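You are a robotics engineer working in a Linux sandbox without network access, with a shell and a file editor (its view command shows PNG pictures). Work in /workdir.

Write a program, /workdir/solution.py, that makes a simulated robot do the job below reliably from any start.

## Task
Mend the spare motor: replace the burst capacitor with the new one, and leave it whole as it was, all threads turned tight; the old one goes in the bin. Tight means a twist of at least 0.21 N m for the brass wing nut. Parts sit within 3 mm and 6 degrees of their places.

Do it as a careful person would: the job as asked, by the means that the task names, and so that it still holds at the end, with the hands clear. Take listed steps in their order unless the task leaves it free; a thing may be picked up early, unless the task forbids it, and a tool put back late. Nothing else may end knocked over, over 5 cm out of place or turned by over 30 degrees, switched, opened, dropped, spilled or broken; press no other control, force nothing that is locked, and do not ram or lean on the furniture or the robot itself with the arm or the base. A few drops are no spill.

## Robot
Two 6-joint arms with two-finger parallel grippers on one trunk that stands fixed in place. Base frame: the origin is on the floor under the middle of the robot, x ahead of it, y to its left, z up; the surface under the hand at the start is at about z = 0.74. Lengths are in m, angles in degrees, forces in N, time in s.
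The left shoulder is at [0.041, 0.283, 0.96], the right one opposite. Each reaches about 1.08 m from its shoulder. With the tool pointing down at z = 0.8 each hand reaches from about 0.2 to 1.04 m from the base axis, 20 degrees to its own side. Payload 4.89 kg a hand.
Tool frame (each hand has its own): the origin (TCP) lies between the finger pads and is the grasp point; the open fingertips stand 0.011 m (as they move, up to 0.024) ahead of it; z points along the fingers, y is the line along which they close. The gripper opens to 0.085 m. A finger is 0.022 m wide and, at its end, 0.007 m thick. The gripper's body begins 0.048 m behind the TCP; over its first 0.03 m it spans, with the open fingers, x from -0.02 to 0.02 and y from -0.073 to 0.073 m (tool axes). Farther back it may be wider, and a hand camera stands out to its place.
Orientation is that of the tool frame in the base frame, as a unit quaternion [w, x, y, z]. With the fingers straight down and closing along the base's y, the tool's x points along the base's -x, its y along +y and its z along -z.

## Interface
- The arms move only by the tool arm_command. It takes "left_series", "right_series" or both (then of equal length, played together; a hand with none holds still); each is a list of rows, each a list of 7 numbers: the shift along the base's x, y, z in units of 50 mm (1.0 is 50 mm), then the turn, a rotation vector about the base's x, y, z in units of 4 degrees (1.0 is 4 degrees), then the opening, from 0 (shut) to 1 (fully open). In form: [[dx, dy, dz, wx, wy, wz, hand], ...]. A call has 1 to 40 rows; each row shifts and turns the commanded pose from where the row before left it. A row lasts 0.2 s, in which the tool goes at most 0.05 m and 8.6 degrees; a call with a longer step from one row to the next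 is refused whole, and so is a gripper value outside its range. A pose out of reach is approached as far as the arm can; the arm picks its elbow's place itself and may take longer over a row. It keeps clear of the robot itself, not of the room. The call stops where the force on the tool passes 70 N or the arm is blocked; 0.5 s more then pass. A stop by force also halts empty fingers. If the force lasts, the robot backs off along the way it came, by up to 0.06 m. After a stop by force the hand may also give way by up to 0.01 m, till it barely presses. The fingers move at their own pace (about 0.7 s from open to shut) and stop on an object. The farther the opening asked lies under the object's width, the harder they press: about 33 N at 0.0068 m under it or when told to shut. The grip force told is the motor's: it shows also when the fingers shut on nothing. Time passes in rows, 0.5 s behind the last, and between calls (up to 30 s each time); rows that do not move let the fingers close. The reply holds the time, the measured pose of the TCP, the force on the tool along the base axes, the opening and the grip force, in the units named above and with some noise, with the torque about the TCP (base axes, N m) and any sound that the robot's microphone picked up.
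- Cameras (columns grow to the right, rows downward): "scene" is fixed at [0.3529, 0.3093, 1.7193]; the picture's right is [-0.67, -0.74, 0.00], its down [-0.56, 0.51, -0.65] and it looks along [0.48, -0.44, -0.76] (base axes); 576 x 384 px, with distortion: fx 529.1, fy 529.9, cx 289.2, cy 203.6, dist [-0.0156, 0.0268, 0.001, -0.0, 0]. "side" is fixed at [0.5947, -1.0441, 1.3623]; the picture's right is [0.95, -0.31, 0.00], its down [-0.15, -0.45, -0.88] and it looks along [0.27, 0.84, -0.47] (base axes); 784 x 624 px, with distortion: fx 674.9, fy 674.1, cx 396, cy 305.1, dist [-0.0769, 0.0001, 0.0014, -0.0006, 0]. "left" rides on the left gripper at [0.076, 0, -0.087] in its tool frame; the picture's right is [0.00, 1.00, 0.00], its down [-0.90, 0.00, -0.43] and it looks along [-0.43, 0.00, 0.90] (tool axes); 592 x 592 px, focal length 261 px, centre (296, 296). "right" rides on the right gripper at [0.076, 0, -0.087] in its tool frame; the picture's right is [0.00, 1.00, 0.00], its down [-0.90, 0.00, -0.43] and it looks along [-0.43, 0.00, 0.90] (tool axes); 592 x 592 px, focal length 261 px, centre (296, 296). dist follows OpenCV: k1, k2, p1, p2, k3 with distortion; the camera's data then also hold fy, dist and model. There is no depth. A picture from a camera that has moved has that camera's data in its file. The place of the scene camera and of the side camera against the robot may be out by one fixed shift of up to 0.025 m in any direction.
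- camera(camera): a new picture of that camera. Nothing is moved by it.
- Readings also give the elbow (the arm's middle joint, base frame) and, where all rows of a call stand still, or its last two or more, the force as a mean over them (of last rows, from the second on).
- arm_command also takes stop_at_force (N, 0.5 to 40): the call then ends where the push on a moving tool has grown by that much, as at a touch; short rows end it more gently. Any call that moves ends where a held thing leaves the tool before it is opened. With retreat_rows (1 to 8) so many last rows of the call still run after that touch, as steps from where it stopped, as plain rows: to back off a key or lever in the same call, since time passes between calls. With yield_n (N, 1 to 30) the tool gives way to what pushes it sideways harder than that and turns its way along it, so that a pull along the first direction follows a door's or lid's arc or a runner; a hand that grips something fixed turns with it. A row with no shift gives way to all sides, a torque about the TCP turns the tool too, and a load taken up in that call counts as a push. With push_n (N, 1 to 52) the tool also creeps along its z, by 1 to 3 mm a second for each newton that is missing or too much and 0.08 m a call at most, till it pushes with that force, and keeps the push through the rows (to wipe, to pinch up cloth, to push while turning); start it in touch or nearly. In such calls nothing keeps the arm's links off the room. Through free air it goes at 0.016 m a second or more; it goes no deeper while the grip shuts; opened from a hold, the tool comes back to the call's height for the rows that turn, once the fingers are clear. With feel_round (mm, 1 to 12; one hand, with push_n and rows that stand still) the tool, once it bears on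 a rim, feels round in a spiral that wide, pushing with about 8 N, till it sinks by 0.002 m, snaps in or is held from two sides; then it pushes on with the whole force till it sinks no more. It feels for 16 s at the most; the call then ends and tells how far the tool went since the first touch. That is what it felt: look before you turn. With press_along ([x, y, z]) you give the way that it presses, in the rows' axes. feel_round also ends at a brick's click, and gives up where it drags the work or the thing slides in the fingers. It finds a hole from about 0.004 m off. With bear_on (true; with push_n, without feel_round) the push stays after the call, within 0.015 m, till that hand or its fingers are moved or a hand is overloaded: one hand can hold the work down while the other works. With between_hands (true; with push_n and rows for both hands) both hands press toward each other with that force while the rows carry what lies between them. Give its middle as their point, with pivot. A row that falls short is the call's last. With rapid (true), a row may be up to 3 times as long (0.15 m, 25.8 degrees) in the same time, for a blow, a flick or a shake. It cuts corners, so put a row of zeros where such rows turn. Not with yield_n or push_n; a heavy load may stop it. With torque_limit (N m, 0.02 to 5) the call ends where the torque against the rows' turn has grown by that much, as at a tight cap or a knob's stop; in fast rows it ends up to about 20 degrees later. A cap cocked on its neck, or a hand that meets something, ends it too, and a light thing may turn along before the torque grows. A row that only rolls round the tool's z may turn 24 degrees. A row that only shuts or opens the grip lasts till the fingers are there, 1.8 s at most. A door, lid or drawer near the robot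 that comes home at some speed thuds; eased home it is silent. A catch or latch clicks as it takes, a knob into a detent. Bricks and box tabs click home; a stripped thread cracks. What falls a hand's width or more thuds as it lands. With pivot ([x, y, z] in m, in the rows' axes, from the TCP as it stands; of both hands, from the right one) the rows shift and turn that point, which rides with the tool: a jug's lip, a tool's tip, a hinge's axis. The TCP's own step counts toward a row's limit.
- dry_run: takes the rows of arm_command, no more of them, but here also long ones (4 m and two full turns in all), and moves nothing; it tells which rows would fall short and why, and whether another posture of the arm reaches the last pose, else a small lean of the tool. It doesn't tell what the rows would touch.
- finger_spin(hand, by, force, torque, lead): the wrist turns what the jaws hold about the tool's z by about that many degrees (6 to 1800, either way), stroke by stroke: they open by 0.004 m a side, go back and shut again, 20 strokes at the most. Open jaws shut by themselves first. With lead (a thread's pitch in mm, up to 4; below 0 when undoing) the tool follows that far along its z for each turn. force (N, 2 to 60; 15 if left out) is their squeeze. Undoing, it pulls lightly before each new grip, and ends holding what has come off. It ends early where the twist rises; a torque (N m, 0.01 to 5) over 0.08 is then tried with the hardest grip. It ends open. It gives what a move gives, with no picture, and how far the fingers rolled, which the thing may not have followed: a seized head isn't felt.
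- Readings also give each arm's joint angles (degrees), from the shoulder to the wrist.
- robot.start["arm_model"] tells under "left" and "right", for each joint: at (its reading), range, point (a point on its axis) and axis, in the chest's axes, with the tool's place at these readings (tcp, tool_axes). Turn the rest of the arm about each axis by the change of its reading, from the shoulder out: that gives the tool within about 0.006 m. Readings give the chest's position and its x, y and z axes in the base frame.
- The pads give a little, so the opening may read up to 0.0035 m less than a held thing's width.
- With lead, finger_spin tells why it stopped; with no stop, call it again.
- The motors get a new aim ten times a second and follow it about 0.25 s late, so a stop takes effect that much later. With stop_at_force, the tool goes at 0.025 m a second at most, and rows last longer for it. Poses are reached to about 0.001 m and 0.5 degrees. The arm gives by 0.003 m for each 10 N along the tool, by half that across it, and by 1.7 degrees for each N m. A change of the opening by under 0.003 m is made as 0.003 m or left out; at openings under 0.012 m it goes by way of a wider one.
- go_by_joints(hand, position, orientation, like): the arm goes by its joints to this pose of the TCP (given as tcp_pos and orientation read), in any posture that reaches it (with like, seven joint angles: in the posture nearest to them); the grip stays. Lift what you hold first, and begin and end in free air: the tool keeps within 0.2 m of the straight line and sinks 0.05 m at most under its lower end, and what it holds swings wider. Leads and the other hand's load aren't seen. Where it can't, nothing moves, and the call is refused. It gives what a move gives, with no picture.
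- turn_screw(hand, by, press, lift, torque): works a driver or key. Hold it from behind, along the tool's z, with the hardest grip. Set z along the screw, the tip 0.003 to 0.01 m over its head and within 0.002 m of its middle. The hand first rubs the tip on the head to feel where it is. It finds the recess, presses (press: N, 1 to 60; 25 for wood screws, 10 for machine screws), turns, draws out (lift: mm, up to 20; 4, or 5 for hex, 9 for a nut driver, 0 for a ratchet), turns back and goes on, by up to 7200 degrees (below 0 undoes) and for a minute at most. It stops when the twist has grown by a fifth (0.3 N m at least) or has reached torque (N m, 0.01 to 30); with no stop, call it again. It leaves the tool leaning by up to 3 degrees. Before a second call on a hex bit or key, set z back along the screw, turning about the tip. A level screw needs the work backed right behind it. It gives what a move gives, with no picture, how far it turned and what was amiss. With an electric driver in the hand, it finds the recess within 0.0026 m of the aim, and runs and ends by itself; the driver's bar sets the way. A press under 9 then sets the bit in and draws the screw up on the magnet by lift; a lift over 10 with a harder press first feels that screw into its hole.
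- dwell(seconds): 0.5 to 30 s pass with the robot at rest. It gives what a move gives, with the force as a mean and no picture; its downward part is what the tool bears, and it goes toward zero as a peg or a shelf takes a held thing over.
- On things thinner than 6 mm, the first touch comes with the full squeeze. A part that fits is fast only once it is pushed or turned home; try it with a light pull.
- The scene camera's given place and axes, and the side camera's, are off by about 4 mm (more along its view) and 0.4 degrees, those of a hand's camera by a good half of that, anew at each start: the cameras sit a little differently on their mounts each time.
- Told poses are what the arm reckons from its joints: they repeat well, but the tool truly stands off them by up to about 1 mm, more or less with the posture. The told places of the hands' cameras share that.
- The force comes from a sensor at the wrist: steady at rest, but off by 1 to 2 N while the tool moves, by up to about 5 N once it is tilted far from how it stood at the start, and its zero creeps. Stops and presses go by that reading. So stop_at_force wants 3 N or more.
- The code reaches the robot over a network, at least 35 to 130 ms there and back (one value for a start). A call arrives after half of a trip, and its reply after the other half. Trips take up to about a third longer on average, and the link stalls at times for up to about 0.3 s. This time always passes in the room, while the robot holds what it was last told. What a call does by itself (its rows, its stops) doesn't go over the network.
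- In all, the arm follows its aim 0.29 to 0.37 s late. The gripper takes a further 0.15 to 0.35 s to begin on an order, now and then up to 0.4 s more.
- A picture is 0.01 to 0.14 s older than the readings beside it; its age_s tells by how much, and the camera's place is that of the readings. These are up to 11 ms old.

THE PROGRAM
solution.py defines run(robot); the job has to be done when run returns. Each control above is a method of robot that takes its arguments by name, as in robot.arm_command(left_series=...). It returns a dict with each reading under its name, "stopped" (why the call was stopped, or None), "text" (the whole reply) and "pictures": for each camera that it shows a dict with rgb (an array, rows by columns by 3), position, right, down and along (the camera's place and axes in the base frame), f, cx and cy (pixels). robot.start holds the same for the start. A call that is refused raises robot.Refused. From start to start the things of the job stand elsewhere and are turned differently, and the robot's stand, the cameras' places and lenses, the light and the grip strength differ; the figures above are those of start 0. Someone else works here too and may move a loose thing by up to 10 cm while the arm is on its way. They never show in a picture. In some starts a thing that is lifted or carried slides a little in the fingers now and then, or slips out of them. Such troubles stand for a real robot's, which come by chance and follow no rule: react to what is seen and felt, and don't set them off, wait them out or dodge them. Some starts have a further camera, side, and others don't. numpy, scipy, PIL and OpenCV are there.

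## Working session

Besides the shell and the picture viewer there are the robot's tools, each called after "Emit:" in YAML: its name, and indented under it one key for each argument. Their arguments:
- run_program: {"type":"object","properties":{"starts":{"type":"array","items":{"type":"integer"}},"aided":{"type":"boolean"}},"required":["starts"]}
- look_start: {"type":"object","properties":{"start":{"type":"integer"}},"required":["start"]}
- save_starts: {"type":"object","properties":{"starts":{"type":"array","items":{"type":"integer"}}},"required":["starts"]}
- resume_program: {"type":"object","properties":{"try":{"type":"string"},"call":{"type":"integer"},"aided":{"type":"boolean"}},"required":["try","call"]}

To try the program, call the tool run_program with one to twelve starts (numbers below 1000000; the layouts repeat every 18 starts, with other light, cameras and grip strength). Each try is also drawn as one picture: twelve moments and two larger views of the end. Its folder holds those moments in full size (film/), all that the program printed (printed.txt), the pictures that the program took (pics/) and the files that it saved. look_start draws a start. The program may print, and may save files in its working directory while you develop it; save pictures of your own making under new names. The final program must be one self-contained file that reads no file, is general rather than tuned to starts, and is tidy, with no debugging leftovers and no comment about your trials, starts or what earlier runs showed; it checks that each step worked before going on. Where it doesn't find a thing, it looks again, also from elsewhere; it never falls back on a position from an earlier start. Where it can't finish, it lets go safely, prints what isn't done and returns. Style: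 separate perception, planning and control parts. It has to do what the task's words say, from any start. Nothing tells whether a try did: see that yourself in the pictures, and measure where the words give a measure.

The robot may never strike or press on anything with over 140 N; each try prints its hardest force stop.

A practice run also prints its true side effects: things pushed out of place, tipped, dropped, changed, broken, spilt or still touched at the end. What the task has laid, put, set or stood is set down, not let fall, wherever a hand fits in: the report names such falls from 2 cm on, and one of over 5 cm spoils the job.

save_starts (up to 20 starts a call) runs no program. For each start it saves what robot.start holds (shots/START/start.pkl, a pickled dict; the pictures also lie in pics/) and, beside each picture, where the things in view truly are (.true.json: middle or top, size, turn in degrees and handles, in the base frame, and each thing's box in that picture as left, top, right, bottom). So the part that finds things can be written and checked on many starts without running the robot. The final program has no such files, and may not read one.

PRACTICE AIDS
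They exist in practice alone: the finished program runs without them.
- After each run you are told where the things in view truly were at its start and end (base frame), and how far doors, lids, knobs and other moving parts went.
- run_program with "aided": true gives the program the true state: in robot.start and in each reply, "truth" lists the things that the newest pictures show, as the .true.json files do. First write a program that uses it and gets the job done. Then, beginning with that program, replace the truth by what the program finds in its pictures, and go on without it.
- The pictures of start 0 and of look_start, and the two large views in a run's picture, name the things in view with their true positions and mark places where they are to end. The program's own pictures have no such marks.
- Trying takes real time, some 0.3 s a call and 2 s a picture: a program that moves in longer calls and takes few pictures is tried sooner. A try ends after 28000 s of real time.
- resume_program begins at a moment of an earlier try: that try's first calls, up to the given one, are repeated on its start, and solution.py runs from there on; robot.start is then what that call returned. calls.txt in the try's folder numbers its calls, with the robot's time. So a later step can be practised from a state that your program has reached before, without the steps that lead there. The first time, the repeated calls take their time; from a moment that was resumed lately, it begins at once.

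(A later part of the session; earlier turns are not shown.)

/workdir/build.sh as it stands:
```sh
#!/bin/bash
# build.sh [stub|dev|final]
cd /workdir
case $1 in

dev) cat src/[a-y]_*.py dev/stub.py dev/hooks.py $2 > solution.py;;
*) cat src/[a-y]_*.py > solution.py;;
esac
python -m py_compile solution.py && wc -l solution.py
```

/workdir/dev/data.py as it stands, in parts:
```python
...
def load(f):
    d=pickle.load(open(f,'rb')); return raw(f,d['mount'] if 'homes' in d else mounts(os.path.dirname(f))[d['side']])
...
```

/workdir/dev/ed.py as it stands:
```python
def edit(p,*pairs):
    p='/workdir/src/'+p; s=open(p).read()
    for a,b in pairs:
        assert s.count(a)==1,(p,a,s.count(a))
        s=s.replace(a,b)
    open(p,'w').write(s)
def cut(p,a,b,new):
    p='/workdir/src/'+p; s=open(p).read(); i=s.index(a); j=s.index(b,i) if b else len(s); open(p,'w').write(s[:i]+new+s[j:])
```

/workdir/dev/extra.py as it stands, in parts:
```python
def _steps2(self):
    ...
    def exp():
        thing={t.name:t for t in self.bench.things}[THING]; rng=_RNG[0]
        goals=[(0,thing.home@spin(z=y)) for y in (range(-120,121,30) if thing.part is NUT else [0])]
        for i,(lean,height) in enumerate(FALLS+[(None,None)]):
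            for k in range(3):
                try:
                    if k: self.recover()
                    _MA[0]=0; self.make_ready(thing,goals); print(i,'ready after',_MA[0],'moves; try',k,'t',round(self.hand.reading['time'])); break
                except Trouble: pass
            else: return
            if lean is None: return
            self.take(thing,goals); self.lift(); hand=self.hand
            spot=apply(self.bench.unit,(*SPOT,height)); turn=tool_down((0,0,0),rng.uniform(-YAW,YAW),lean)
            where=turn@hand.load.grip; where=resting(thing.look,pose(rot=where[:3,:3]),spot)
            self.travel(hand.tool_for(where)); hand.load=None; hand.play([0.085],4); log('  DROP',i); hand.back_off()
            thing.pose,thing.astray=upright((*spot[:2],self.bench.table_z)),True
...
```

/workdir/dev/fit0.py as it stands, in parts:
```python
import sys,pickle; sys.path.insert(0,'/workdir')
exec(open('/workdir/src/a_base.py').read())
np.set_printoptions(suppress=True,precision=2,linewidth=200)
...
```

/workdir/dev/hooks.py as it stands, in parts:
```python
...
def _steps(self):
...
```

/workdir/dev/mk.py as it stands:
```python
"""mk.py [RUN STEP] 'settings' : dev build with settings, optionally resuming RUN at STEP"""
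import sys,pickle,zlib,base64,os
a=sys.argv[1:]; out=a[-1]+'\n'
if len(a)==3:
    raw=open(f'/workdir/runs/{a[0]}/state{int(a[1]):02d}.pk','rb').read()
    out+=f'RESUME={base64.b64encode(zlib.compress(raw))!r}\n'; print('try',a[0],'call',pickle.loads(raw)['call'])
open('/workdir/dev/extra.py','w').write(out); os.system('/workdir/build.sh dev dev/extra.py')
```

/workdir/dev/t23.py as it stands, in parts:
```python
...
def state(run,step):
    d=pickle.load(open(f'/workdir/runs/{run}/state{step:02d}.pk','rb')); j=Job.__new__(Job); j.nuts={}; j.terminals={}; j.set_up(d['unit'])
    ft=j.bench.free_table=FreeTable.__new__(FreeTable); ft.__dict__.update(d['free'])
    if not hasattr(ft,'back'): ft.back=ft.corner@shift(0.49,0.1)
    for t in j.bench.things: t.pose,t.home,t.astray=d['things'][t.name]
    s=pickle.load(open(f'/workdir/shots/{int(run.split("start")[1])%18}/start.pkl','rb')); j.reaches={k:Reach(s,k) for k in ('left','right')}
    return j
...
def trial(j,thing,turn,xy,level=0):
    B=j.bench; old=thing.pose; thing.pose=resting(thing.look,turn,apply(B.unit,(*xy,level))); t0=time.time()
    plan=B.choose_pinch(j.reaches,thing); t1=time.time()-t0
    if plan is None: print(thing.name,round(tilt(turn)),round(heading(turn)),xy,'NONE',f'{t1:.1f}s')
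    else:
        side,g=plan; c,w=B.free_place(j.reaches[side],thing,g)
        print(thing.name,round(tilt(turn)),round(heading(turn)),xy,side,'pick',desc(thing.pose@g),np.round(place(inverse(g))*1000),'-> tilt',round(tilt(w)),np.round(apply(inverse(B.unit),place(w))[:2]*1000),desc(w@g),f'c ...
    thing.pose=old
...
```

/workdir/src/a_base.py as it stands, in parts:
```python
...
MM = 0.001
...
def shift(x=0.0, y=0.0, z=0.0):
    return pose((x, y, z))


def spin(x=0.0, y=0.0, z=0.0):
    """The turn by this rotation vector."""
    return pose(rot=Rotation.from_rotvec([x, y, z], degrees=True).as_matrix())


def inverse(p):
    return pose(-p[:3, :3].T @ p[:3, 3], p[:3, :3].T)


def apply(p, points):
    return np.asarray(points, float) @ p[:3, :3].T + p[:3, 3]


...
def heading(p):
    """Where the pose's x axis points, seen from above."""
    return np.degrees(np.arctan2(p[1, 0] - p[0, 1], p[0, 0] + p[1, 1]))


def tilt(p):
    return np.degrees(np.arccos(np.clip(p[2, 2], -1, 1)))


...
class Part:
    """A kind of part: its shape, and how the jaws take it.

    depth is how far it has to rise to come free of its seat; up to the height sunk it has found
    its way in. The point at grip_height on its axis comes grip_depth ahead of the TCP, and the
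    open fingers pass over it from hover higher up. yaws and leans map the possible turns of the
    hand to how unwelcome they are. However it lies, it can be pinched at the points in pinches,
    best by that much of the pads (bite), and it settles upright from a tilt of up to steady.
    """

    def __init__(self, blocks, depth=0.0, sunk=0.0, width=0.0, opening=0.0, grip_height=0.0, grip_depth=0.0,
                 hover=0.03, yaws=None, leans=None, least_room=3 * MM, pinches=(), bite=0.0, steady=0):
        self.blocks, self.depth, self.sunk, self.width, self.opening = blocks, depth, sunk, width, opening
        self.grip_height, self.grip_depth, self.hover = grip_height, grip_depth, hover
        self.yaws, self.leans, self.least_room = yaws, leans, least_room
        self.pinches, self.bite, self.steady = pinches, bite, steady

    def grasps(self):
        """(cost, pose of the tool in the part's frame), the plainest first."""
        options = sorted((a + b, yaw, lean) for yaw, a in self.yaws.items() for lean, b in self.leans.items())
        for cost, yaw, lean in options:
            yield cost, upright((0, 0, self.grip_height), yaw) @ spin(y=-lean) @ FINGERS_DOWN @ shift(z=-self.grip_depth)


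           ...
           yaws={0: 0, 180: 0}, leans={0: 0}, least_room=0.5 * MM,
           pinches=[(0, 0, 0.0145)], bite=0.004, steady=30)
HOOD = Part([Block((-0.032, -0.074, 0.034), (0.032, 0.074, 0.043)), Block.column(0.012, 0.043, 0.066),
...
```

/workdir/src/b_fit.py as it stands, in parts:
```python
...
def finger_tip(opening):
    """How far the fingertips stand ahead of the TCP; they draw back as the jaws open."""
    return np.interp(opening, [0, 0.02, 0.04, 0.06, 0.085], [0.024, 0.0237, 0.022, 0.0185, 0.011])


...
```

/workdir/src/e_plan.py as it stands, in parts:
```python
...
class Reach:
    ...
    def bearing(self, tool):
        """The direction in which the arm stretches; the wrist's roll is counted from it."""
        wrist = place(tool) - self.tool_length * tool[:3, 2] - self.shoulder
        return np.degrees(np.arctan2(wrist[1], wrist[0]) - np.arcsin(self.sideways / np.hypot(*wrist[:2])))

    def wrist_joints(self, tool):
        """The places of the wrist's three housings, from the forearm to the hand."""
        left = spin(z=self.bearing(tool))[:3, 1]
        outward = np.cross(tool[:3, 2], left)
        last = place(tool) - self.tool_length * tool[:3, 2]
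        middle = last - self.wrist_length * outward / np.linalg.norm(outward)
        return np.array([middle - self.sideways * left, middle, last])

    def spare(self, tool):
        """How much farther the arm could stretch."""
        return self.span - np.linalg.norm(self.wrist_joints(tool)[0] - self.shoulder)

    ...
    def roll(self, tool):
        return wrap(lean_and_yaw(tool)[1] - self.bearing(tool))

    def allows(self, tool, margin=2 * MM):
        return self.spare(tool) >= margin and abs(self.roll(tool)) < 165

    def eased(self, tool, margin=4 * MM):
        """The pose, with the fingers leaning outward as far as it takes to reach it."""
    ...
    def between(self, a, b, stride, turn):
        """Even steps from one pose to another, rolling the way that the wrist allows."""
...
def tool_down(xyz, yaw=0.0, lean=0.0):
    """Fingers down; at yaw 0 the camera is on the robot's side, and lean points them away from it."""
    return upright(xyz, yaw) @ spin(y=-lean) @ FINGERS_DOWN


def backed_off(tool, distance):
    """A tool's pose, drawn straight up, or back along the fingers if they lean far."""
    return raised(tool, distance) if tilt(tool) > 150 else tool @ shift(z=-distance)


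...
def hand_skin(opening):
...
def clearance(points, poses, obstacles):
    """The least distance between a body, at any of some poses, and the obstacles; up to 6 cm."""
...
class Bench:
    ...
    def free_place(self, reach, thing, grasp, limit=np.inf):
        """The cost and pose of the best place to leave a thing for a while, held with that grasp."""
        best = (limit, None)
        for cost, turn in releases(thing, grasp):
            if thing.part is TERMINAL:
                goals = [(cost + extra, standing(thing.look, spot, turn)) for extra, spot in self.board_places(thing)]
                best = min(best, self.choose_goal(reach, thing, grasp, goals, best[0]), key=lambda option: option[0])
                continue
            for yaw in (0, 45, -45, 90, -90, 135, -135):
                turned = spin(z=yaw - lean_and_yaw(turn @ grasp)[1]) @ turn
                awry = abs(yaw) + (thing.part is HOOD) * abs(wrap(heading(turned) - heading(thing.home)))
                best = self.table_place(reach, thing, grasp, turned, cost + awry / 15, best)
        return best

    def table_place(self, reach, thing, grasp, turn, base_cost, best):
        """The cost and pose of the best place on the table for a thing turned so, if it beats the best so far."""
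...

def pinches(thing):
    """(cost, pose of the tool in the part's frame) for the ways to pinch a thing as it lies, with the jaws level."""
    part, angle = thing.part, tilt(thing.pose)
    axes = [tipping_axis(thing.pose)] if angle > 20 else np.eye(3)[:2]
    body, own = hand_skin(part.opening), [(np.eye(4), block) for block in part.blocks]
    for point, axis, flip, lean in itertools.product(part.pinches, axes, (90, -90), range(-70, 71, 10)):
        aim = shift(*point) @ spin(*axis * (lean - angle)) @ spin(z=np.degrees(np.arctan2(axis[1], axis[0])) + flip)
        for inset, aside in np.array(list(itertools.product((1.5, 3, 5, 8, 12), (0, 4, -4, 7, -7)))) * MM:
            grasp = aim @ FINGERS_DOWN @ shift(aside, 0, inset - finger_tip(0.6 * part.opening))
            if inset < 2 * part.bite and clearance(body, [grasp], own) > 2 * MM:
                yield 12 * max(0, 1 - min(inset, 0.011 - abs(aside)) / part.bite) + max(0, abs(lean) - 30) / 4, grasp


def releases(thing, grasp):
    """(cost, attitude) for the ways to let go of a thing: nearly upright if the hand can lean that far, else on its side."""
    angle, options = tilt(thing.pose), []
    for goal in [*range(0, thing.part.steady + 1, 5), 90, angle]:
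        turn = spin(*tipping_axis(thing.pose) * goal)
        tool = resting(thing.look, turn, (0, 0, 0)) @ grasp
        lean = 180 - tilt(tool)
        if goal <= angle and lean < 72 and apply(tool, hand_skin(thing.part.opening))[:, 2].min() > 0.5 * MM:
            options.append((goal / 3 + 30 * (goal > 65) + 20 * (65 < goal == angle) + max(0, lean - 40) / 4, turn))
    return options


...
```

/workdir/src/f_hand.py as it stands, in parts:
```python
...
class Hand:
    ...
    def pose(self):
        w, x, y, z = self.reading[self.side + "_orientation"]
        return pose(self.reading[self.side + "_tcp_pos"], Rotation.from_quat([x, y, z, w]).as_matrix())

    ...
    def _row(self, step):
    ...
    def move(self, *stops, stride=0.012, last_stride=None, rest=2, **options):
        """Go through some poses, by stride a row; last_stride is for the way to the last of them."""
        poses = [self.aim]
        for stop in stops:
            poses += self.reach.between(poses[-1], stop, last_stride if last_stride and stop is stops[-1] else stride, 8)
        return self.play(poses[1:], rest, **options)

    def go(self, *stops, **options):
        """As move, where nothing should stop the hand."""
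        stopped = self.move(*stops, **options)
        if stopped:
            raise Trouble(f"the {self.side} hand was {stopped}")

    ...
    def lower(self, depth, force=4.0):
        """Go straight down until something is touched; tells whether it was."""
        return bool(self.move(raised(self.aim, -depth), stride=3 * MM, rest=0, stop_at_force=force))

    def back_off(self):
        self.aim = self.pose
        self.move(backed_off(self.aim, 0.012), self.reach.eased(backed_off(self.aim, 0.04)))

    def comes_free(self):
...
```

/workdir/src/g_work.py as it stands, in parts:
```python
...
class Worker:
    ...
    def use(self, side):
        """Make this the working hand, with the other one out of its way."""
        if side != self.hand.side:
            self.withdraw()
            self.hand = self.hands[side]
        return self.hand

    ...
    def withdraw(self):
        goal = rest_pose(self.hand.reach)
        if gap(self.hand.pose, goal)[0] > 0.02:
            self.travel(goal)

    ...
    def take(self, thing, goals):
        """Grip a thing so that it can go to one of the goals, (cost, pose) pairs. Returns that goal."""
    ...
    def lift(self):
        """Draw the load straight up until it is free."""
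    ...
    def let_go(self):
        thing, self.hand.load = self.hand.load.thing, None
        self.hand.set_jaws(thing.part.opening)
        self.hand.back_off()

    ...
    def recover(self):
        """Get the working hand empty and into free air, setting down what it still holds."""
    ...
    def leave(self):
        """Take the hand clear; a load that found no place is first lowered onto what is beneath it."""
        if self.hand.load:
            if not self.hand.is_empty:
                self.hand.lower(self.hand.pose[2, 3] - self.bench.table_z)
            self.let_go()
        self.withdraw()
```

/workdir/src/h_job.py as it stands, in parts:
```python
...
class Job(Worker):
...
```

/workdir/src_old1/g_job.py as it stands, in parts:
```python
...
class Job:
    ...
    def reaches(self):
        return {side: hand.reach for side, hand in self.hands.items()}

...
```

```bash
cd /workdir && python - <<'E'
exec(open('dev/ed.py').read())
cut('e_plan.py','def pinches(thing):','def releases(','''def pinches(thing):
    """(cost, pose of the tool in the part's frame) for the ways to pinch a thing as it lies, with the jaws level."""
    part, where = thing.part, thing.pose
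    ways = [(0, point, turn) for point in part.pinches for turn in (0, 180)]
    if tilt(where) > 20:
        yaw = np.degrees(np.arctan2(where[1, 2], where[0, 2]))
        ways += [(10, point, turn) for point in part.end_pinches for turn in (90, -90)]
    else:
        yaw = heading(where)
        ways += [(0, point, turn) for point in part.pinches for turn in (90, -90)]
    body, own = hand_skin(part.opening), [(np.eye(4), block) for block in part.blocks]
    for (cost, point, turn), lean in itertools.product(ways, range(-70, 71, 10)):
        aim = inverse(where) @ tool_down(apply(where, point), yaw + turn, lean)
        for inset, aside in np.array(list(itertools.product((1.5, 3, 5, 8, 12), (0, 4, -4, 7, -7)))) * MM:
            grasp = aim @ shift(aside, 0, inset - finger_tip(0.6 * part.opening))
            if inset < 2 * part.bite and clearance(body, [grasp], own) > 2 * MM:
                shallow = max(0, 1 - min(inset, 0.011 - abs(aside)) / part.bite)
                yield cost + 12 * shallow + max(0, abs(lean) - 30) / 4, grasp


''')
edit('a_base.py',("""    hand to how unwelcome they are. However it lies, it can be pinched at the points in pinches,
    best by that much of the pads (bite), and it settles upright from a tilt of up to steady.
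""","""    hand to how unwelcome they are. However it lies, it can be pinched across at the points in
    pinches and from end to end at those in end_pinches, best by that much of the pads (bite).
    It settles upright from a tilt of up to steady.
"""),("least_room=3 * MM, pinches=(), bite=0.0, steady=0):","least_room=3 * MM,\n                 pinches=(), end_pinches=(), bite=0.0, steady=0):"),
("self.pinches, self.bite, self.steady = pinches, bite, steady","self.pinches, self.end_pinches, self.bite, self.steady = pinches, end_pinches, bite, steady"),
("pinches=[(0, 0, 0.0145)], bite","pinches=[(0, 0, 0.0145)], end_pinches=[(0, -0.0075, 0.004), (0, 0.0075, 0.004)], bite"))
E
cat > dev/t24.py <<'E'
exec(open('/workdir/dev/t23.py').read().split("if __name__")[0])
j=state('027_start2',13); n=j.nuts['left']
for xy in ((-0.084,0.08),(-0.065,0.08),(-0.12,0.08)):
  for yaw in (0,45,90,200):
    for t in (90,117): trial(j,n,spin(z=yaw)@spin(x=t),xy)
for xy,lv in (((-0.04,0.1),0.02),((0,0.11),0.02),((0,0.025),0.151),((0.04,0.05),0.02)):
  for yaw in (0,90):
    for t in (0,90,117): trial(j,n,spin(z=yaw)@spin(x=t),xy,lv)
E
python dev/t24.py
```

```text
left wing nut 90 0 (-0.084, 0.08) left pick lean 20 yaw 0 [ 3.  4. 25.] -> tilt 90 [-110.   69.] lean 20 yaw -0 c=91 6.2s
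left wing nut 117 0 (-0.084, 0.08) left pick lean 10 yaw 0 [ 8.  7. 27.] -> tilt 90 [-122.   69.] lean 29 yaw -0 c=72 5.5s
left wing nut 90 45 (-0.084, 0.08) left pick lean 20 yaw -45 [14. -0. 15.] -> tilt 90 [-119.   60.] lean 20 yaw 0 c=91 7.0s
left wing nut 117 45 (-0.084, 0.08) left pick lean 30 yaw 45 [ 2.  7. 23.] -> tilt 117 [-110.   68.] lean 30 yaw 0 c=100 7.2s
left wing nut 90 90 (-0.084, 0.08) left pick lean 20 yaw -0 [21.  0. 13.] -> tilt 90 [-119.   60.] lean 20 yaw -0 c=91 3.9s
left wing nut 117 90 (-0.084, 0.08) left pick lean 20 yaw -0 [17.  0. 11.] -> tilt 90 [-119.   60.] lean 47 yaw -0 c=73 7.4s
left wing nut 90 -160 (-0.084, 0.08) left pick lean 40 yaw 110 [ 4. -0. 30.] -> tilt 5 [-111.   60.] lean 45 yaw -0 c=14 10.7s
left wing nut 117 -160 (-0.084, 0.08) left pick lean 0 yaw -70 [-20.  -0.  14.] -> tilt 90 [-125.  144.] lean 27 yaw 0 c=73 7.8s
left wing nut 90 0 (-0.065, 0.08) left pick lean 30 yaw 0 [ 4.  4. 25.] -> tilt 90 [-110.   69.] lean 30 yaw -0 c=91 7.5s
left wing nut 117 0 (-0.065, 0.08) left pick lean 30 yaw 0 [ 2.  7. 23.] -> tilt 117 [-110.   68.] lean 30 yaw -0 c=100 6.9s
left wing nut 90 45 (-0.065, 0.08) NONE 10.6s
left wing nut 117 45 (-0.065, 0.08) NONE 9.0s
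left wing nut 90 90 (-0.065, 0.08) left pick lean 20 yaw -0 [10.  0. 17.] -> tilt 90 [-119.   60.] lean 20 yaw -0 c=91 7.4s
left wing nut 117 90 (-0.065, 0.08) NONE 7.2s
left wing nut 90 -160 (-0.065, 0.08) left pick lean 40 yaw 20 [ 5. -4. 28.] -> tilt 90 [-110.   51.] lean 40 yaw -0 c=91 8.4s
left wing nut 117 -160 (-0.065, 0.08) left pick lean 30 yaw 20 [-5. -7. 25.] -> tilt 117 [-110.   52.] lean 30 yaw -0 c=100 7.9s
left wing nut 90 0 (-0.12, 0.08) left pick lean 40 yaw -90 [ 4.  0. 28.] -> tilt 10 [-112.   60.] lean 40 yaw -0 c=15 7.4s
left wing nut 117 0 (-0.12, 0.08) left pick lean 30 yaw 90 [-7.  0. 23.] -> tilt 30 [-122.  148.] lean 57 yaw 90 c=33 7.1s
left wing nut 90 45 (-0.12, 0.08) left pick lean 20 yaw -45 [ 7. -0. 23.] -> tilt 25 [-114.   60.] lean 45 yaw 0 c=21 6.6s
left wing nut 117 45 (-0.12, 0.08) left pick lean 0 yaw -45 [17. -0. 14.] -> tilt 90 [-119.   60.] lean 27 yaw 0 c=71 6.5s
left wing nut 90 90 (-0.12, 0.08) left pick lean 0 yaw -0 [ 7.  0. 18.] -> tilt 90 [-131.  108.] lean 0 yaw -0 c=92 6.5s
left wing nut 117 90 (-0.12, 0.08) left pick lean 0 yaw -0 [17.  0. 14.] -> tilt 90 [-119.   60.] lean 27 yaw -0 c=71 4.1s
left wing nut 90 -160 (-0.12, 0.08) left pick lean 40 yaw 110 [ 4. -0. 28.] -> tilt 10 [-112.   60.] lean 40 yaw -0 c=15 4.2s
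left wing nut 117 -160 (-0.12, 0.08) left pick lean 30 yaw -70 [-7. -0. 23.] -> tilt 30 [-122.  148.] lean 57 yaw 90 c=33 7.0s
left wing nut 0 0 (-0.04, 0.1) left pick lean 30 yaw -90 [ 7.  0. 31.] -> tilt 0 [-110.   60.] lean 30 yaw 0 c=11 2.2s
left wing nut 90 0 (-0.04, 0.1) left pick lean 30 yaw -90 [20.  0. 11.] -> tilt 90 [-119.   60.] lean 30 yaw 0 c=91 8.6s
left wing nut 117 0 (-0.04, 0.1) left pick lean 30 yaw -90 [15.  0. 10.] -> tilt 117 [-118.   60.] lean 30 yaw 0 c=100 8.7s
left wing nut 0 90 (-0.04, 0.1) left pick lean 30 yaw -0 [ 3. -0. 31.] -> tilt 0 [-110.   60.] lean 30 yaw -0 c=11 3.1s
left wing nut 90 90 (-0.04, 0.1) left pick lean 40 yaw -0 [18. -0.  9.] -> tilt 90 [-119.   60.] lean 40 yaw -0 c=91 3.7s
left wing nut 117 90 (-0.04, 0.1) left pick lean 30 yaw 180 [-15.   0.  10.] -> tilt 90 [-122.  165.] lean 57 yaw 90 c=83 8.8s
left wing nut 0 0 (0, 0.11) left pick lean 20 yaw -90 [ 5. -0. 32.] -> tilt 0 [-110.   60.] lean 20 yaw 0 c=11 5.1s
left wing nut 90 0 (0, 0.11) left pick lean 30 yaw -90 [20.  0. 11.] -> tilt 90 [-119.   60.] lean 30 yaw 0 c=91 10.0s
left wing nut 117 0 (0, 0.11) left pick lean 20 yaw -90 [17.  0. 11.] -> tilt 90 [-119.   60.] lean 47 yaw 0 c=73 9.3s
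left wing nut 0 90 (0, 0.11) left pick lean 20 yaw -90 [ 5.  0. 32.] -> tilt 0 [-110.   60.] lean 20 yaw 0 c=11 3.8s
left wing nut 90 90 (0, 0.11) left pick lean 20 yaw -90 [ 3. -4. 25.] -> tilt 90 [-110.   51.] lean 20 yaw -0 c=91 5.0s
left wing nut 117 90 (0, 0.11) left pick lean 20 yaw -90 [ 2. -7. 23.] -> tilt 117 [-110.   52.] lean 20 yaw 0 c=100 4.7s
left wing nut 0 0 (0, 0.025) right pick lean 10 yaw 90 [ 7.  0. 33.] -> tilt 0 [-110.   60.] lean 10 yaw 0 c=11 3.6s
left wing nut 90 0 (0, 0.025) right pick lean 40 yaw -90 [ 4.  0. 28.] -> tilt 10 [-112.   60.] lean 40 yaw -0 c=15 7.2s
left wing nut 117 0 (0, 0.025) right pick lean 30 yaw 90 [-7.  0. 23.] -> tilt 30 [-113.   63.] lean 57 yaw 135 c=34 6.2s
left wing nut 0 90 (0, 0.025) right pick lean 10 yaw 90 [ 7.  0. 33.] -> tilt 0 [-110.   60.] lean 10 yaw 0 c=11 3.4s
left wing nut 90 90 (0, 0.025) left pick lean 0 yaw 90 [ 4.  4. 26.] -> tilt 90 [-110.  129.] lean 0 yaw 0 c=92 3.8s
left wing nut 117 90 (0, 0.025) left pick lean 0 yaw -90 [-7. -7. 27.] -> tilt 90 [-122.   51.] lean 27 yaw 0 c=72 3.0s
left wing nut 0 0 (0.04, 0.05) NONE 8.6s
left wing nut 90 0 (0.04, 0.05) NONE 9.5s
left wing nut 117 0 (0.04, 0.05) NONE 9.3s
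left wing nut 0 90 (0.04, 0.05) NONE 9.0s
left wing nut 90 90 (0.04, 0.05) NONE 7.7s
left wing nut 117 90 (0.04, 0.05) NONE 6.7s
```

```bash
cd /workdir && python - <<'E'
exec(open('dev/ed.py').read())
edit('e_plan.py',("""                best = self.table_place(reach, thing, grasp, turned, cost + awry / 15, best)
""","""                top_to_unit = max(0, turned[:3, 2] @ self.unit[:3, 0]) * (tilt(turned) > 65)
                best = self.table_place(reach, thing, grasp, turned, cost + awry / 15 + 20 * top_to_unit, best)
"""))
E
python dev/mk.py 027_start2 13 "$(cat dev/x_fall.txt)
THING='left wing nut'; SPOT=(-0.12,0.08); YAW=70; FALLS=[(65,0.05),(70,0.06),(65,0.07),(70,0.05),(60,0.08),(70,0.07)]"
```

```text
2091 solution.py
try 027_start2 call 400
```

Emit:
resume_program:
  try: "027_start2"
  call: 400
  aided: true

```text
start 2: the program ran to its end; ended at 1040 s after 20 calls; force stops 7, the hardest at 707 N; side effects: start hood is still touched; start new is still touched; pressed on window bench with the arm or base; picture: runs/031_start2/film.png
truly, at the start (base frame, m): new capacitor middle [0.748, -0.175, 0.789], turned -61.0 degrees; green terminal hood middle [0.755, 0.0, 0.881], turned -90.0 degrees; brass wing nut middle [0.755, 0.056, 0.9], turned -90.0 degrees; brass wing nut middle [0.755, -0.056, 0.9], turned -90.0 degrees; burst capacitor middle [0.753, 0.0, 0.813], turned -90.0 degrees; scrap tray top [0.809, 0.324, 0.744], turned -87.0 degrees; green motor lead middle [0.81, -0.055, 0.829]
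truly, at the end (base frame, m): new capacitor middle [0.755, -0.002, 0.815], turned -90.0 degrees; green terminal hood middle [0.755, -0.001, 0.886], turned -90.0 degrees; brass wing nut middle [0.633, 0.095, 0.745], turned 109.0 degrees; brass wing nut middle [0.755, -0.056, 0.9], turned 90.0 degrees; burst capacitor middle [0.818, 0.335, 0.793], turned -89.0 degrees; scrap tray top [0.809, 0.324, 0.744], turned -87.0 degrees; black motor lead middle [0.813, 0.053, 0.825]; green motor lead middle [0.814, -0.058, 0.824]; bin middle [0.809, 0.324, 0.765], turned -87.0 degrees
0 ready after 0 moves; try 0 t 1007
  trouble: the left hand was stopped in row 3 (left hand): the force on the tool passed its limit at 212 N (the readings  1030
  trouble: the left hand was stopped in row 4 (left hand): the force on the tool passed its limit at 274 N (the readings  1033
  trouble: the left hand was stopped in row 2 (left hand): the force on the tool passed its limit at 89 N (the readings a 1036
  trouble: the left hand was stopped in row 3 (left hand): the force on the tool passed its limit at 707 N (the readings  1039
```

```bash
cd /workdir && tail -22 runs/031_start2/log.txt | cut -c1-260; cat runs/031_start2/printed.txt | cut -c1-400
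```

```text
  find left wing nut (0.015, 0.015) [632.9 107.  741.4] y-0.2 t0 [0.61] 0.2s ERR [-0.1  0.   1.4] -0.2
1012 l exp>take>grip>travel p=[632.4 107.1 796.6] e=[-0.5  0.1 -0.8] yaw=-0.2 lean=[-0.  -0.1] F=[-0.5, 0.7, 0.3] Mz=0.0 w=40.3   
  LOOK 003_l_exp-grip left wing nut [([0.633, 0.107, 0.749], 0.0, 0), ([0.755, -0.056, 0.9], 92.0, 0)]
  adjusted left wing nut [632.5 107.1 741.4] y-0.0 t0 [0.56] 0.1s ERR [-0.5  0.1  1.4] -0.0
1014 l exp>take>grip p=[632.4 107.1 786.8] e=[-0.1  0.  -0.6] yaw=-0.2 lean=[-0.  -0.2] F=[-0.8, 0.6, 0.4] Mz=0.0 w=40.3   
1016 l exp>take>grip>creep p=[632.4 106.9 766.9] e=[-0.1 -0.2 -0.5] yaw=-0.2 lean=[-0.  -0.2] F=[-0.8, 0.5, 0.3] Mz=-0.01 w=40.3   
1018 l exp>take>grip>set_jaws p=[632.4 106.9 766.9] e=[-0.1 -0.2 -0.5] yaw=-0.2 lean=[-0.  -0.2] F=[-0.8, 0.4, 0.4] Mz=-0.01 w=12.8   
1020 l exp>lift p=[632.  106.8 786.3] e=[-0.5 -0.3 -1.1] yaw=-0.2 lean=[-0.  -0.2] F=[-1.2, 0.3, -0.1] Mz=-0.03 w=12.8 h=-132.1  
1025 l exp>travel p=[625.1  69.7 811. ] e=[0.3 1.  0.3] yaw=43.7 lean=[ 44.4 -47.1] F=[-0.4, 2.9, 1.7] Mz=-0.34 w=12.8 h=-92.8  
1028 l exp p=[657.2  70.  781.7] e=[0. 0. 0.] yaw=47.3 lean=[ 44.4 -46.1] F=[24.8, 0.7, 4.4] Mz=0.0 w=72.5   the force on the tool passed its limit at 211 N (the reading
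  DROP 0
1028 l exp>back_off p=[665.9  72.2 778.7] e=[0. 0. 0.] yaw=47.0 lean=[ 44.1 -44. ] F=[14.8, 2.3, -19.3] Mz=-0.14 w=83.2   the arm was blocked (arm near the robot's body); the command
1030 l exp>make_ready>examine>views_of>travel p=[677.2  73.  783.1] e=[0. 0. 0.] yaw=53.0 lean=[ 46.3 -45.2] F=[36.3, 10.6, -6.0] Mz=-0.64 w=79.5   the force on the tool passed its limit at 212 N (the reading
  TROUBLE the left hand was stopped in row 3 (left hand): the force on the tool passed its limit at 212 N (the readings are from after the stop); the commanded pose is now the measured one
1031 l exp>recover>back_off p=[683.   64.  781.6] e=[0. 0. 0.] yaw=57.1 lean=[ 46.3 -44.1] F=[48.8, -8.1, -5.4] Mz=1.47 w=83.2   the force on the tool passed its limit at 136 N (the reading
1033 l exp>make_ready>examine>views_of>travel p=[709.1  40.5 804. ] e=[0. 0. 0.] yaw=67.4 lean=[ 55.2 -50.5] F=[64.7, 12.2, -4.1] Mz=-3.3 w=50.8   the force on the tool passed its limit at 274 N (the reading
  TROUBLE the left hand was stopped in row 4 (left hand): the force on the tool passed its limit at 274 N (the readings are from after the stop); the commanded pose is now the measured one
1035 l exp>recover>back_off p=[706.2  38.5 794.2] e=[0. 0. 0.] yaw=67.7 lean=[ 48.2 -52.5] F=[4.9, -3.6, -9.7] Mz=0.6 w=73.1   the force on the tool passed its limit at 138 N (the reading
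1036 l exp>make_ready>examine>views_of>travel p=[709.9  41.1 797.4] e=[0. 0. 0.] yaw=65.9 lean=[ 48.1 -54.5] F=[3.7, 43.6, 31.9] Mz=-2.37 w=59.2   the force on the tool passed its limit at 89 N (the readings
  TROUBLE the left hand was stopped in row 2 (left hand): the force on the tool passed its limit at 89 N (the readings are from after the stop); the commanded pose is now the measured one
1039 l leave>withdraw>travel p=[726.6  16.5 838.2] e=[0. 0. 0.] yaw=29.3 lean=[ 56.5 -59.2] F=[-255.9, 265.6, -357.8] Mz=-5.44 w=0.0  ['pop, pop'] the force on the tool passed its limit at 707 N (the reading
  TROUBLE the left hand was stopped in row 3 (left hand): the force on the tool passed its limit at 707 N (the readings are from after the stop); the commanded pose is now the measured one
0 ready after 0 moves; try 0 t 1007
  trouble: the left hand was stopped in row 3 (left hand): the force on the tool passed its limit at 212 N (the readings  1030
  trouble: the left hand was stopped in row 4 (left hand): the force on the tool passed its limit at 274 N (the readings  1033
  trouble: the left hand was stopped in row 2 (left hand): the force on the tool passed its limit at 89 N (the readings a 1036
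  trouble: the left hand was stopped in row 3 (left hand): the force on the tool passed its limit at 707 N (the readings  1039
```

View /workdir/runs/031_start2/film.png

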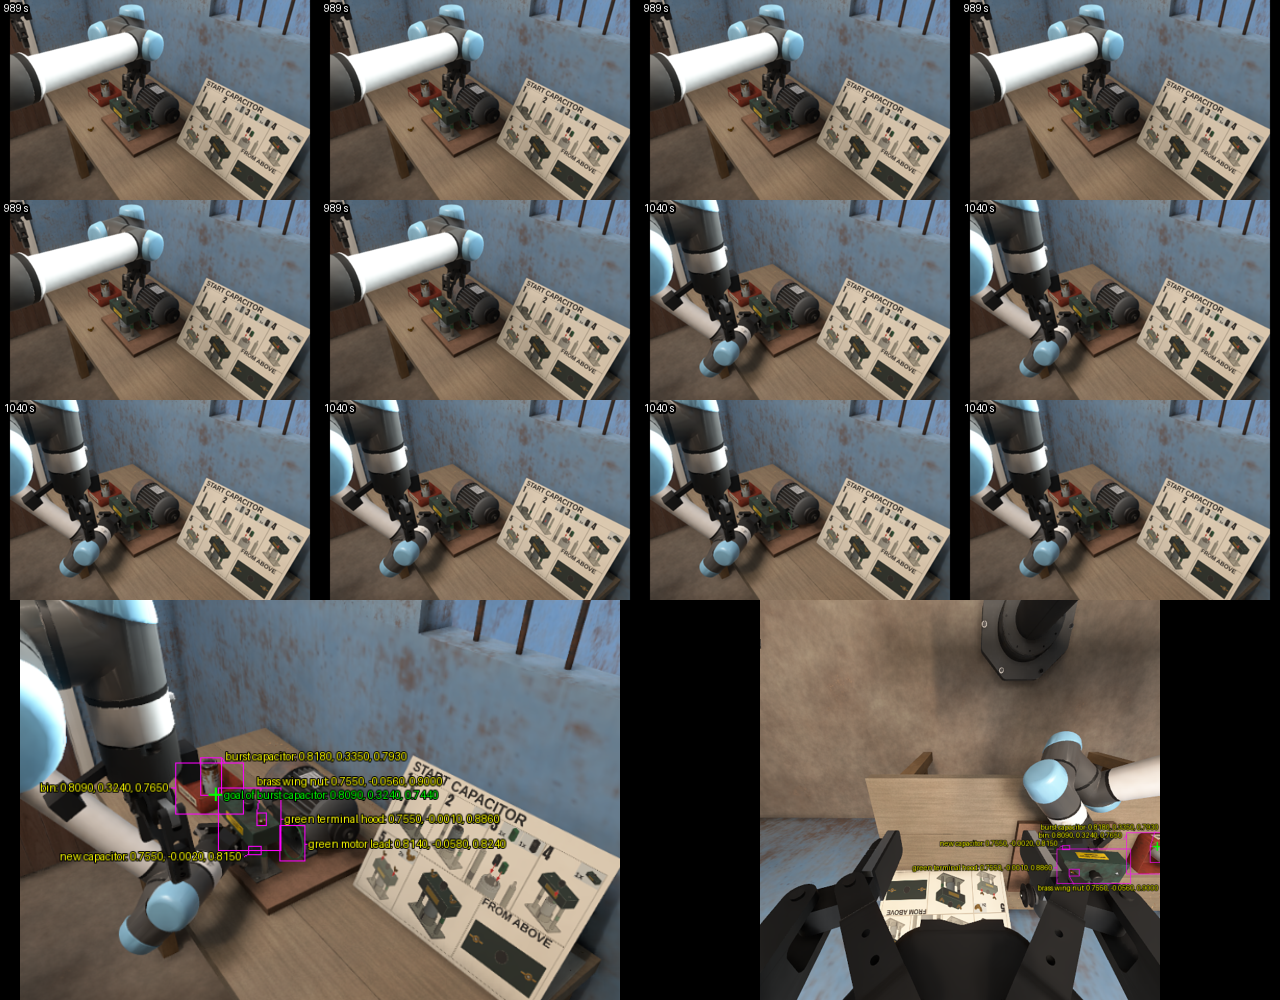

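```bash
cd /workdir && cat > dev/x_dry.txt <<'E'
def _steps2(self):
    _steps(self); _STEP[0]=1
    def exp():
        hand=self.use('left'); self.withdraw(); out=[]
        def dry(goal):
            aim=hand.aim; rows=[hand._row(p) for p in hand.reach.between(aim,goal,0.04,8)]; hand.aim=aim
            r=hand.robot.dry_run(left_series=rows); return r,len(rows)
        r,n=dry(tool_down((0.625,0.07,0.811),43.7,65)); print(n,r['text'],list(r))
        for xy in ((0.63,0.2),(0.63,0.07),(0.63,-0.1),(0.63,-0.25),(0.73,0.07),(0.73,-0.2)):
            for lean in (0,30,45,60,70):
                for yaw in ((0,) if lean==0 else (-135,-90,-45,0,45,90,135)):
                    g=tool_down((*xy,0.79),yaw,lean); r,n=dry(g); out.append((xy,lean,yaw,n,r['text']))
        pickle.dump(out,open('dry.pk','wb'))
    return [('exp',exp)]
Job.steps=_steps2
ATTEMPTS=1
E
python dev/mk.py 027_start2 13 "$(cat dev/x_dry.txt)"
```

```text
2082 solution.py
try 027_start2 call 400
```

Emit:
resume_program:
  try: "027_start2"
  call: 400
  aided: true

```text
start 2: the program ran to its end; ended at 1009 s after 176 calls; force stops 0; side effects: none; picture: runs/032_start2/film.png
truly, at the start (base frame, m): new capacitor middle [0.748, -0.175, 0.789], turned -61.0 degrees; green terminal hood middle [0.755, 0.0, 0.881], turned -90.0 degrees; brass wing nut middle [0.755, 0.056, 0.9], turned -90.0 degrees; brass wing nut middle [0.755, -0.056, 0.9], turned -90.0 degrees; burst capacitor middle [0.753, 0.0, 0.813], turned -90.0 degrees; scrap tray top [0.809, 0.324, 0.744], turned -87.0 degrees; green motor lead middle [0.81, -0.055, 0.829]
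truly, at the end (base frame, m): new capacitor middle [0.753, 0.0, 0.813], turned -90.0 degrees; green terminal hood middle [0.755, -0.001, 0.881], turned -90.0 degrees; brass wing nut middle [0.633, 0.107, 0.749], turned 0.0 degrees; brass wing nut middle [0.755, -0.056, 0.9], turned 92.0 degrees; burst capacitor middle [0.818, 0.335, 0.793], turned -89.0 degrees; scrap tray top [0.809, 0.324, 0.744], turned -87.0 degrees
14 left hand would fall short: row 13, 14 (row 13: the arm would meet the robot's body; short by 0.019 m and 3.0 degrees; no clear posture reaches the last pose from here; it does with the tool turned by [-5.0, -4.0, -14.0] degrees about the base axes) ['stopped', 'text', 'left hand would fall short', 'truth', 'pictures']
```

```bash
cd /workdir && cat > dev/t26.py <<'E'
exec(open('/workdir/dev/t23.py').read().split("if __name__")[0])
j=state('027_start2',13); R=j.reaches['left']
out=pickle.load(open('runs/032_start2/dry.pk','rb'))
rows=[]
for xy,lean,yaw,n,text in out:
    g=tool_down((*xy,0.79),yaw,lean); b=R.bearing(g); left=spin(z=b)[:3,1]; w=R.wrist_joints(g)
    ok='fall short' not in text
    rows.append((b,f"{xy} lean {lean} yaw {yaw} bear {b:.0f} z.left {g[:3,2]@left:.2f} dist {np.linalg.norm(w[0]-R.shoulder):.2f} wz {w[0][2]:.2f} spare {R.spare(g):.2f} roll {R.roll(g):.0f} {'OK' if ok else text[27:120]}",ok,R.allows(g)))
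print(out[0][-1])
for b,t,ok,al in sorted(rows):
    if (not ok and al) or (ok and b<-48): print(t)
print(sum(r[2] for r in rows),len(rows))
E
python dev/t26.py
```

```text
every row is in reach
(0.63, -0.25) lean 60 yaw 45 bear -54 z.left 0.85 dist 0.81 wz 0.94 spare 0.00 roll 99 OK
(0.63, -0.25) lean 70 yaw 0 bear -53 z.left 0.75 dist 0.71 wz 0.79 spare 0.11 roll 53 OK
(0.63, -0.25) lean 45 yaw 45 bear -52 z.left 0.70 dist 0.80 wz 0.97 spare 0.02 roll 97 OK
(0.63, -0.25) lean 60 yaw 0 bear -52 z.left 0.68 dist 0.69 wz 0.84 spare 0.13 roll 52 OK
(0.63, -0.25) lean 45 yaw 0 bear -49 z.left 0.54 dist 0.69 wz 0.91 spare 0.13 roll 49 OK
(0.63, -0.1) lean 70 yaw 45 bear -49 z.left 0.94 dist 0.69 wz 0.89 spare 0.13 roll 94  row 13, 14, 15 (row 13: the arm would meet the robot's body; short by 0.02 m and 3.0 degrees
(0.63, -0.25) lean 30 yaw 45 bear -49 z.left 0.50 dist 0.79 wz 1.00 spare 0.03 roll 94 OK
(0.63, 0.07) lean 70 yaw 45 bear -39 z.left 0.94 dist 0.56 wz 0.85 spare 0.26 roll 84  row 13, 14, 15 (row 13: the arm would meet the robot's body; short by 0.02 m and 4.0 degrees
(0.63, 0.07) lean 60 yaw 45 bear -38 z.left 0.86 dist 0.55 wz 0.89 spare 0.27 roll 83  row 14 (row 14: the arm would meet the robot's body; short by 0.02 m and 3.0 degrees; no cle
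(0.73, 0.07) lean 70 yaw 45 bear -34 z.left 0.92 dist 0.63 wz 0.83 spare 0.18 roll 79  row 13, 14, 15 (row 13: the arm would meet the robot's body; short by 0.011 m and 2.0 degree
(0.73, 0.07) lean 60 yaw 45 bear -33 z.left 0.85 dist 0.62 wz 0.88 spare 0.20 roll 78  row 14 (row 14: the arm would meet the robot's body; short by 0.014 m and 2.0 degrees; no cl
(0.63, 0.2) lean 70 yaw 45 bear -29 z.left 0.90 dist 0.49 wz 0.81 spare 0.33 roll 74  row 14, 15 (row 14: the arm would meet the robot's body; short by 0.011 m and 2.0 degrees; n
138 174
```

```bash
cd /workdir && python - <<'E'
exec(open('dev/ed.py').read())
edit('e_plan.py',("""        return self.spare(tool) >= margin and abs(self.roll(tool)) < 165
""","""        \"\"\"Whether a pose is in reach, with the camera well clear of the forearm.\"\"\"
        sideways = tool[:3, 2] @ spin(z=self.bearing(tool))[:3, 1]
        return self.spare(tool) >= margin and abs(self.roll(tool)) < 165 and abs(sideways) < 0.6
"""))
edit('f_hand.py',("""        self.move(backed_off(self.aim, 0.012), self.reach.eased(backed_off(self.aim, 0.04)))
""","""        self.go(backed_off(self.aim, 0.012), self.reach.eased(backed_off(self.aim, 0.04)), stop_at_force=25)
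"""))
edit('g_work.py',("""        if self.hand.load:
            if not self.hand.is_empty:
                self.hand.lower(self.hand.pose[2, 3] - self.bench.table_z)
            self.let_go()
        self.withdraw()
""","""        if self.hand.load and not self.hand.is_empty:
            self.hand.lower(self.hand.pose[2, 3] - self.bench.table_z)
            self.let_go()
        else:
            self.recover()
        self.withdraw()
"""))
p='/workdir/dev/x_fall.txt'; s=open(p).read()
s=s.replace("turn=tool_down((0,0,0),rng.uniform(-YAW,YAW),lean)","turn=tool_down((0,0,0),hand.reach.bearing(tool_down(spot))+rng.uniform(-YAW,YAW),lean)")
open(p,'w').write(s)
E
cat > dev/t24.py <<'E'
exec(open('/workdir/dev/t23.py').read().split("if __name__")[0])
j=state('027_start2',13); n=j.nuts['left']
for xy in ((-0.12,0.08),):
  for yaw in (0,45,90,135,180,225,270,315):
    for t in (90,117): trial(j,n,spin(z=yaw)@spin(x=t),xy)
E
python dev/t24.py;  python dev/mk.py 027_start2 13 "$(cat dev/x_fall.txt)
THING='left wing nut'; SPOT=(-0.12,0.08); YAW=25; FALLS=[(65,0.05),(70,0.06),(65,0.07),(70,0.05),(60,0.08),(70,0.07)]"
```

```text
left wing nut 90 0 (-0.12, 0.08) left pick lean 40 yaw -90 [ 4.  0. 28.] -> tilt 10 [-112.   60.] lean 40 yaw -0 c=15 2.5s
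left wing nut 117 0 (-0.12, 0.08) right pick lean 30 yaw 90 [-7.  0. 23.] -> tilt 30 [-113.   57.] lean 57 yaw -135 c=34 4.1s
left wing nut 90 45 (-0.12, 0.08) left pick lean 20 yaw -45 [ 7. -0. 23.] -> tilt 25 [-114.   60.] lean 45 yaw 0 c=21 5.1s
left wing nut 117 45 (-0.12, 0.08) left pick lean 0 yaw -45 [17. -0. 14.] -> tilt 90 [-122.  177.] lean 27 yaw -90 c=79 7.7s
left wing nut 90 90 (-0.12, 0.08) left pick lean 0 yaw -0 [14.  0. 18.] -> tilt 90 [-50. 195.] lean 0 yaw 90 c=99 10.8s
left wing nut 117 90 (-0.12, 0.08) left pick lean 0 yaw -0 [17.  0. 14.] -> tilt 90 [-122.  177.] lean 27 yaw -90 c=79 6.8s
left wing nut 90 135 (-0.12, 0.08) left pick lean 0 yaw -135 [-11.  -0.  18.] -> tilt 30 [-125.   63.] lean 60 yaw 135 c=36 20.7s
left wing nut 117 135 (-0.12, 0.08) left pick lean 0 yaw -135 [-20.  -0.  14.] -> tilt 90 [-125.  144.] lean 27 yaw -0 c=73 7.4s
left wing nut 90 180 (-0.12, 0.08) left pick lean 30 yaw 90 [ 6. -0. 26.] -> tilt 20 [-113.   60.] lean 40 yaw 0 c=18 3.6s
left wing nut 117 180 (-0.12, 0.08) left pick lean 30 yaw -90 [-7.  0. 23.] -> tilt 30 [-113.   63.] lean 57 yaw 135 c=34 5.2s
left wing nut 90 -135 (-0.12, 0.08) right pick lean 30 yaw 135 [ 6. -0. 26.] -> tilt 20 [-113.   60.] lean 40 yaw 0 c=18 3.6s
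left wing nut 117 -135 (-0.12, 0.08) left pick lean 30 yaw -45 [-7.  0. 23.] -> tilt 30 [-113.   63.] lean 57 yaw 135 c=34 4.7s
left wing nut 90 -90 (-0.12, 0.08) right pick lean 40 yaw 180 [ 4.  0. 28.] -> tilt 10 [-112.   60.] lean 40 yaw -0 c=15 4.8s
left wing nut 117 -90 (-0.12, 0.08) left pick lean 30 yaw -0 [-7.  0. 23.] -> tilt 30 [-113.   63.] lean 57 yaw 135 c=34 5.1s
left wing nut 90 -45 (-0.12, 0.08) left pick lean 30 yaw -135 [ 6.  0. 26.] -> tilt 20 [-113.   60.] lean 40 yaw -0 c=18 7.7s
left wing nut 117 -45 (-0.12, 0.08) left pick lean 30 yaw 45 [-7. -0. 23.] -> tilt 30 [-113.   63.] lean 57 yaw 135 c=34 5.1s
2094 solution.py
try 027_start2 call 400
```

Emit:
resume_program:
  try: "027_start2"
  call: 400
  aided: true

```text
start 2: the program ran to its end; ended at 1057 s after 24 calls; force stops 0; side effects: none; picture: runs/033_start2/film.png
truly, at the start (base frame, m): new capacitor middle [0.748, -0.175, 0.789], turned -61.0 degrees; green terminal hood middle [0.755, 0.0, 0.881], turned -90.0 degrees; brass wing nut middle [0.755, 0.056, 0.9], turned -90.0 degrees; brass wing nut middle [0.755, -0.056, 0.9], turned -90.0 degrees; burst capacitor middle [0.753, 0.0, 0.813], turned -90.0 degrees; scrap tray top [0.809, 0.324, 0.744], turned -87.0 degrees; green motor lead middle [0.81, -0.055, 0.829]
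truly, at the end (base frame, m): new capacitor middle [0.753, 0.0, 0.813], turned -90.0 degrees; green terminal hood middle [0.755, -0.001, 0.881], turned -90.0 degrees; brass wing nut middle [0.644, 0.001, 0.749], turned -4.0 degrees; brass wing nut middle [0.755, -0.056, 0.9], turned 92.0 degrees; burst capacitor middle [0.818, 0.335, 0.793], turned -89.0 degrees; scrap tray top [0.809, 0.324, 0.744], turned -87.0 degrees
0 ready after 0 moves; try 0 t 1007
1 ready after 0 moves; try 0 t 1040
  trouble: the left wing nut is not where it was 1047
Stopped because the left wing nut is not where it was. Not done: exp.
```

```bash
cd /workdir && python - <<'E'
p='/workdir/dev/x_fall.txt'; s=open(p).read()
s=s.replace("""round(self.hand.reading['time'])); break""","""round(self.hand.reading['time']))
                    if lean is not None: self.take(thing,goals); self.lift()
                    break""").replace("self.take(thing,goals); self.lift(); hand=self.hand","hand=self.hand")
open(p,'w').write(s)
E
python dev/mk.py 027_start2 13 "$(cat dev/x_fall.txt)
THING='left wing nut'; SPOT=(-0.12,0.08); YAW=25; FALLS=[(65,0.05),(70,0.06),(65,0.07),(70,0.05),(60,0.08),(70,0.07),(70,0.03),(70,0.03)]"
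```

```text
2096 solution.py
try 027_start2 call 400
```

Emit:
resume_program:
  try: "027_start2"
  call: 400
  aided: true

```text
start 2: the program ran to its end; ended at 1310 s after 108 calls; force stops 0; side effects: none; picture: runs/034_start2/film.png
truly, at the start (base frame, m): new capacitor middle [0.748, -0.175, 0.789], turned -61.0 degrees; green terminal hood middle [0.755, 0.0, 0.881], turned -90.0 degrees; brass wing nut middle [0.755, 0.056, 0.9], turned -90.0 degrees; brass wing nut middle [0.755, -0.056, 0.9], turned -90.0 degrees; burst capacitor middle [0.753, 0.0, 0.813], turned -90.0 degrees; scrap tray top [0.809, 0.324, 0.744], turned -87.0 degrees; green motor lead middle [0.81, -0.055, 0.829]
truly, at the end (base frame, m): new capacitor middle [0.753, 0.0, 0.813], turned -90.0 degrees; green terminal hood middle [0.755, -0.001, 0.881], turned -90.0 degrees; brass wing nut middle [0.678, 0.093, 0.745], turned -24.0 degrees; brass wing nut middle [0.755, -0.056, 0.9], turned 92.0 degrees; burst capacitor middle [0.818, 0.335, 0.793], turned -89.0 degrees; scrap tray top [0.809, 0.324, 0.744], turned -87.0 degrees
0 ready after 0 moves; try 0 t 1006
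    move_aside tilt 107 [-108.   92.    7.]
1 ready after 1 moves; try 0 t 1110
  trouble: the left wing nut is not where it was 1116
1 ready after 0 moves; try 1 t 1156
    move_aside tilt 107 [-91.  84.   8.]
  trouble: the jaws missed the left wing nut 1234
    move_aside tilt 110 [-84.  78.   8.]
  trouble: the jaws missed the left wing nut 1268
    move_aside tilt 116 [-82.  83.   7.]
  trouble: the jaws missed the left wing nut 1302
```

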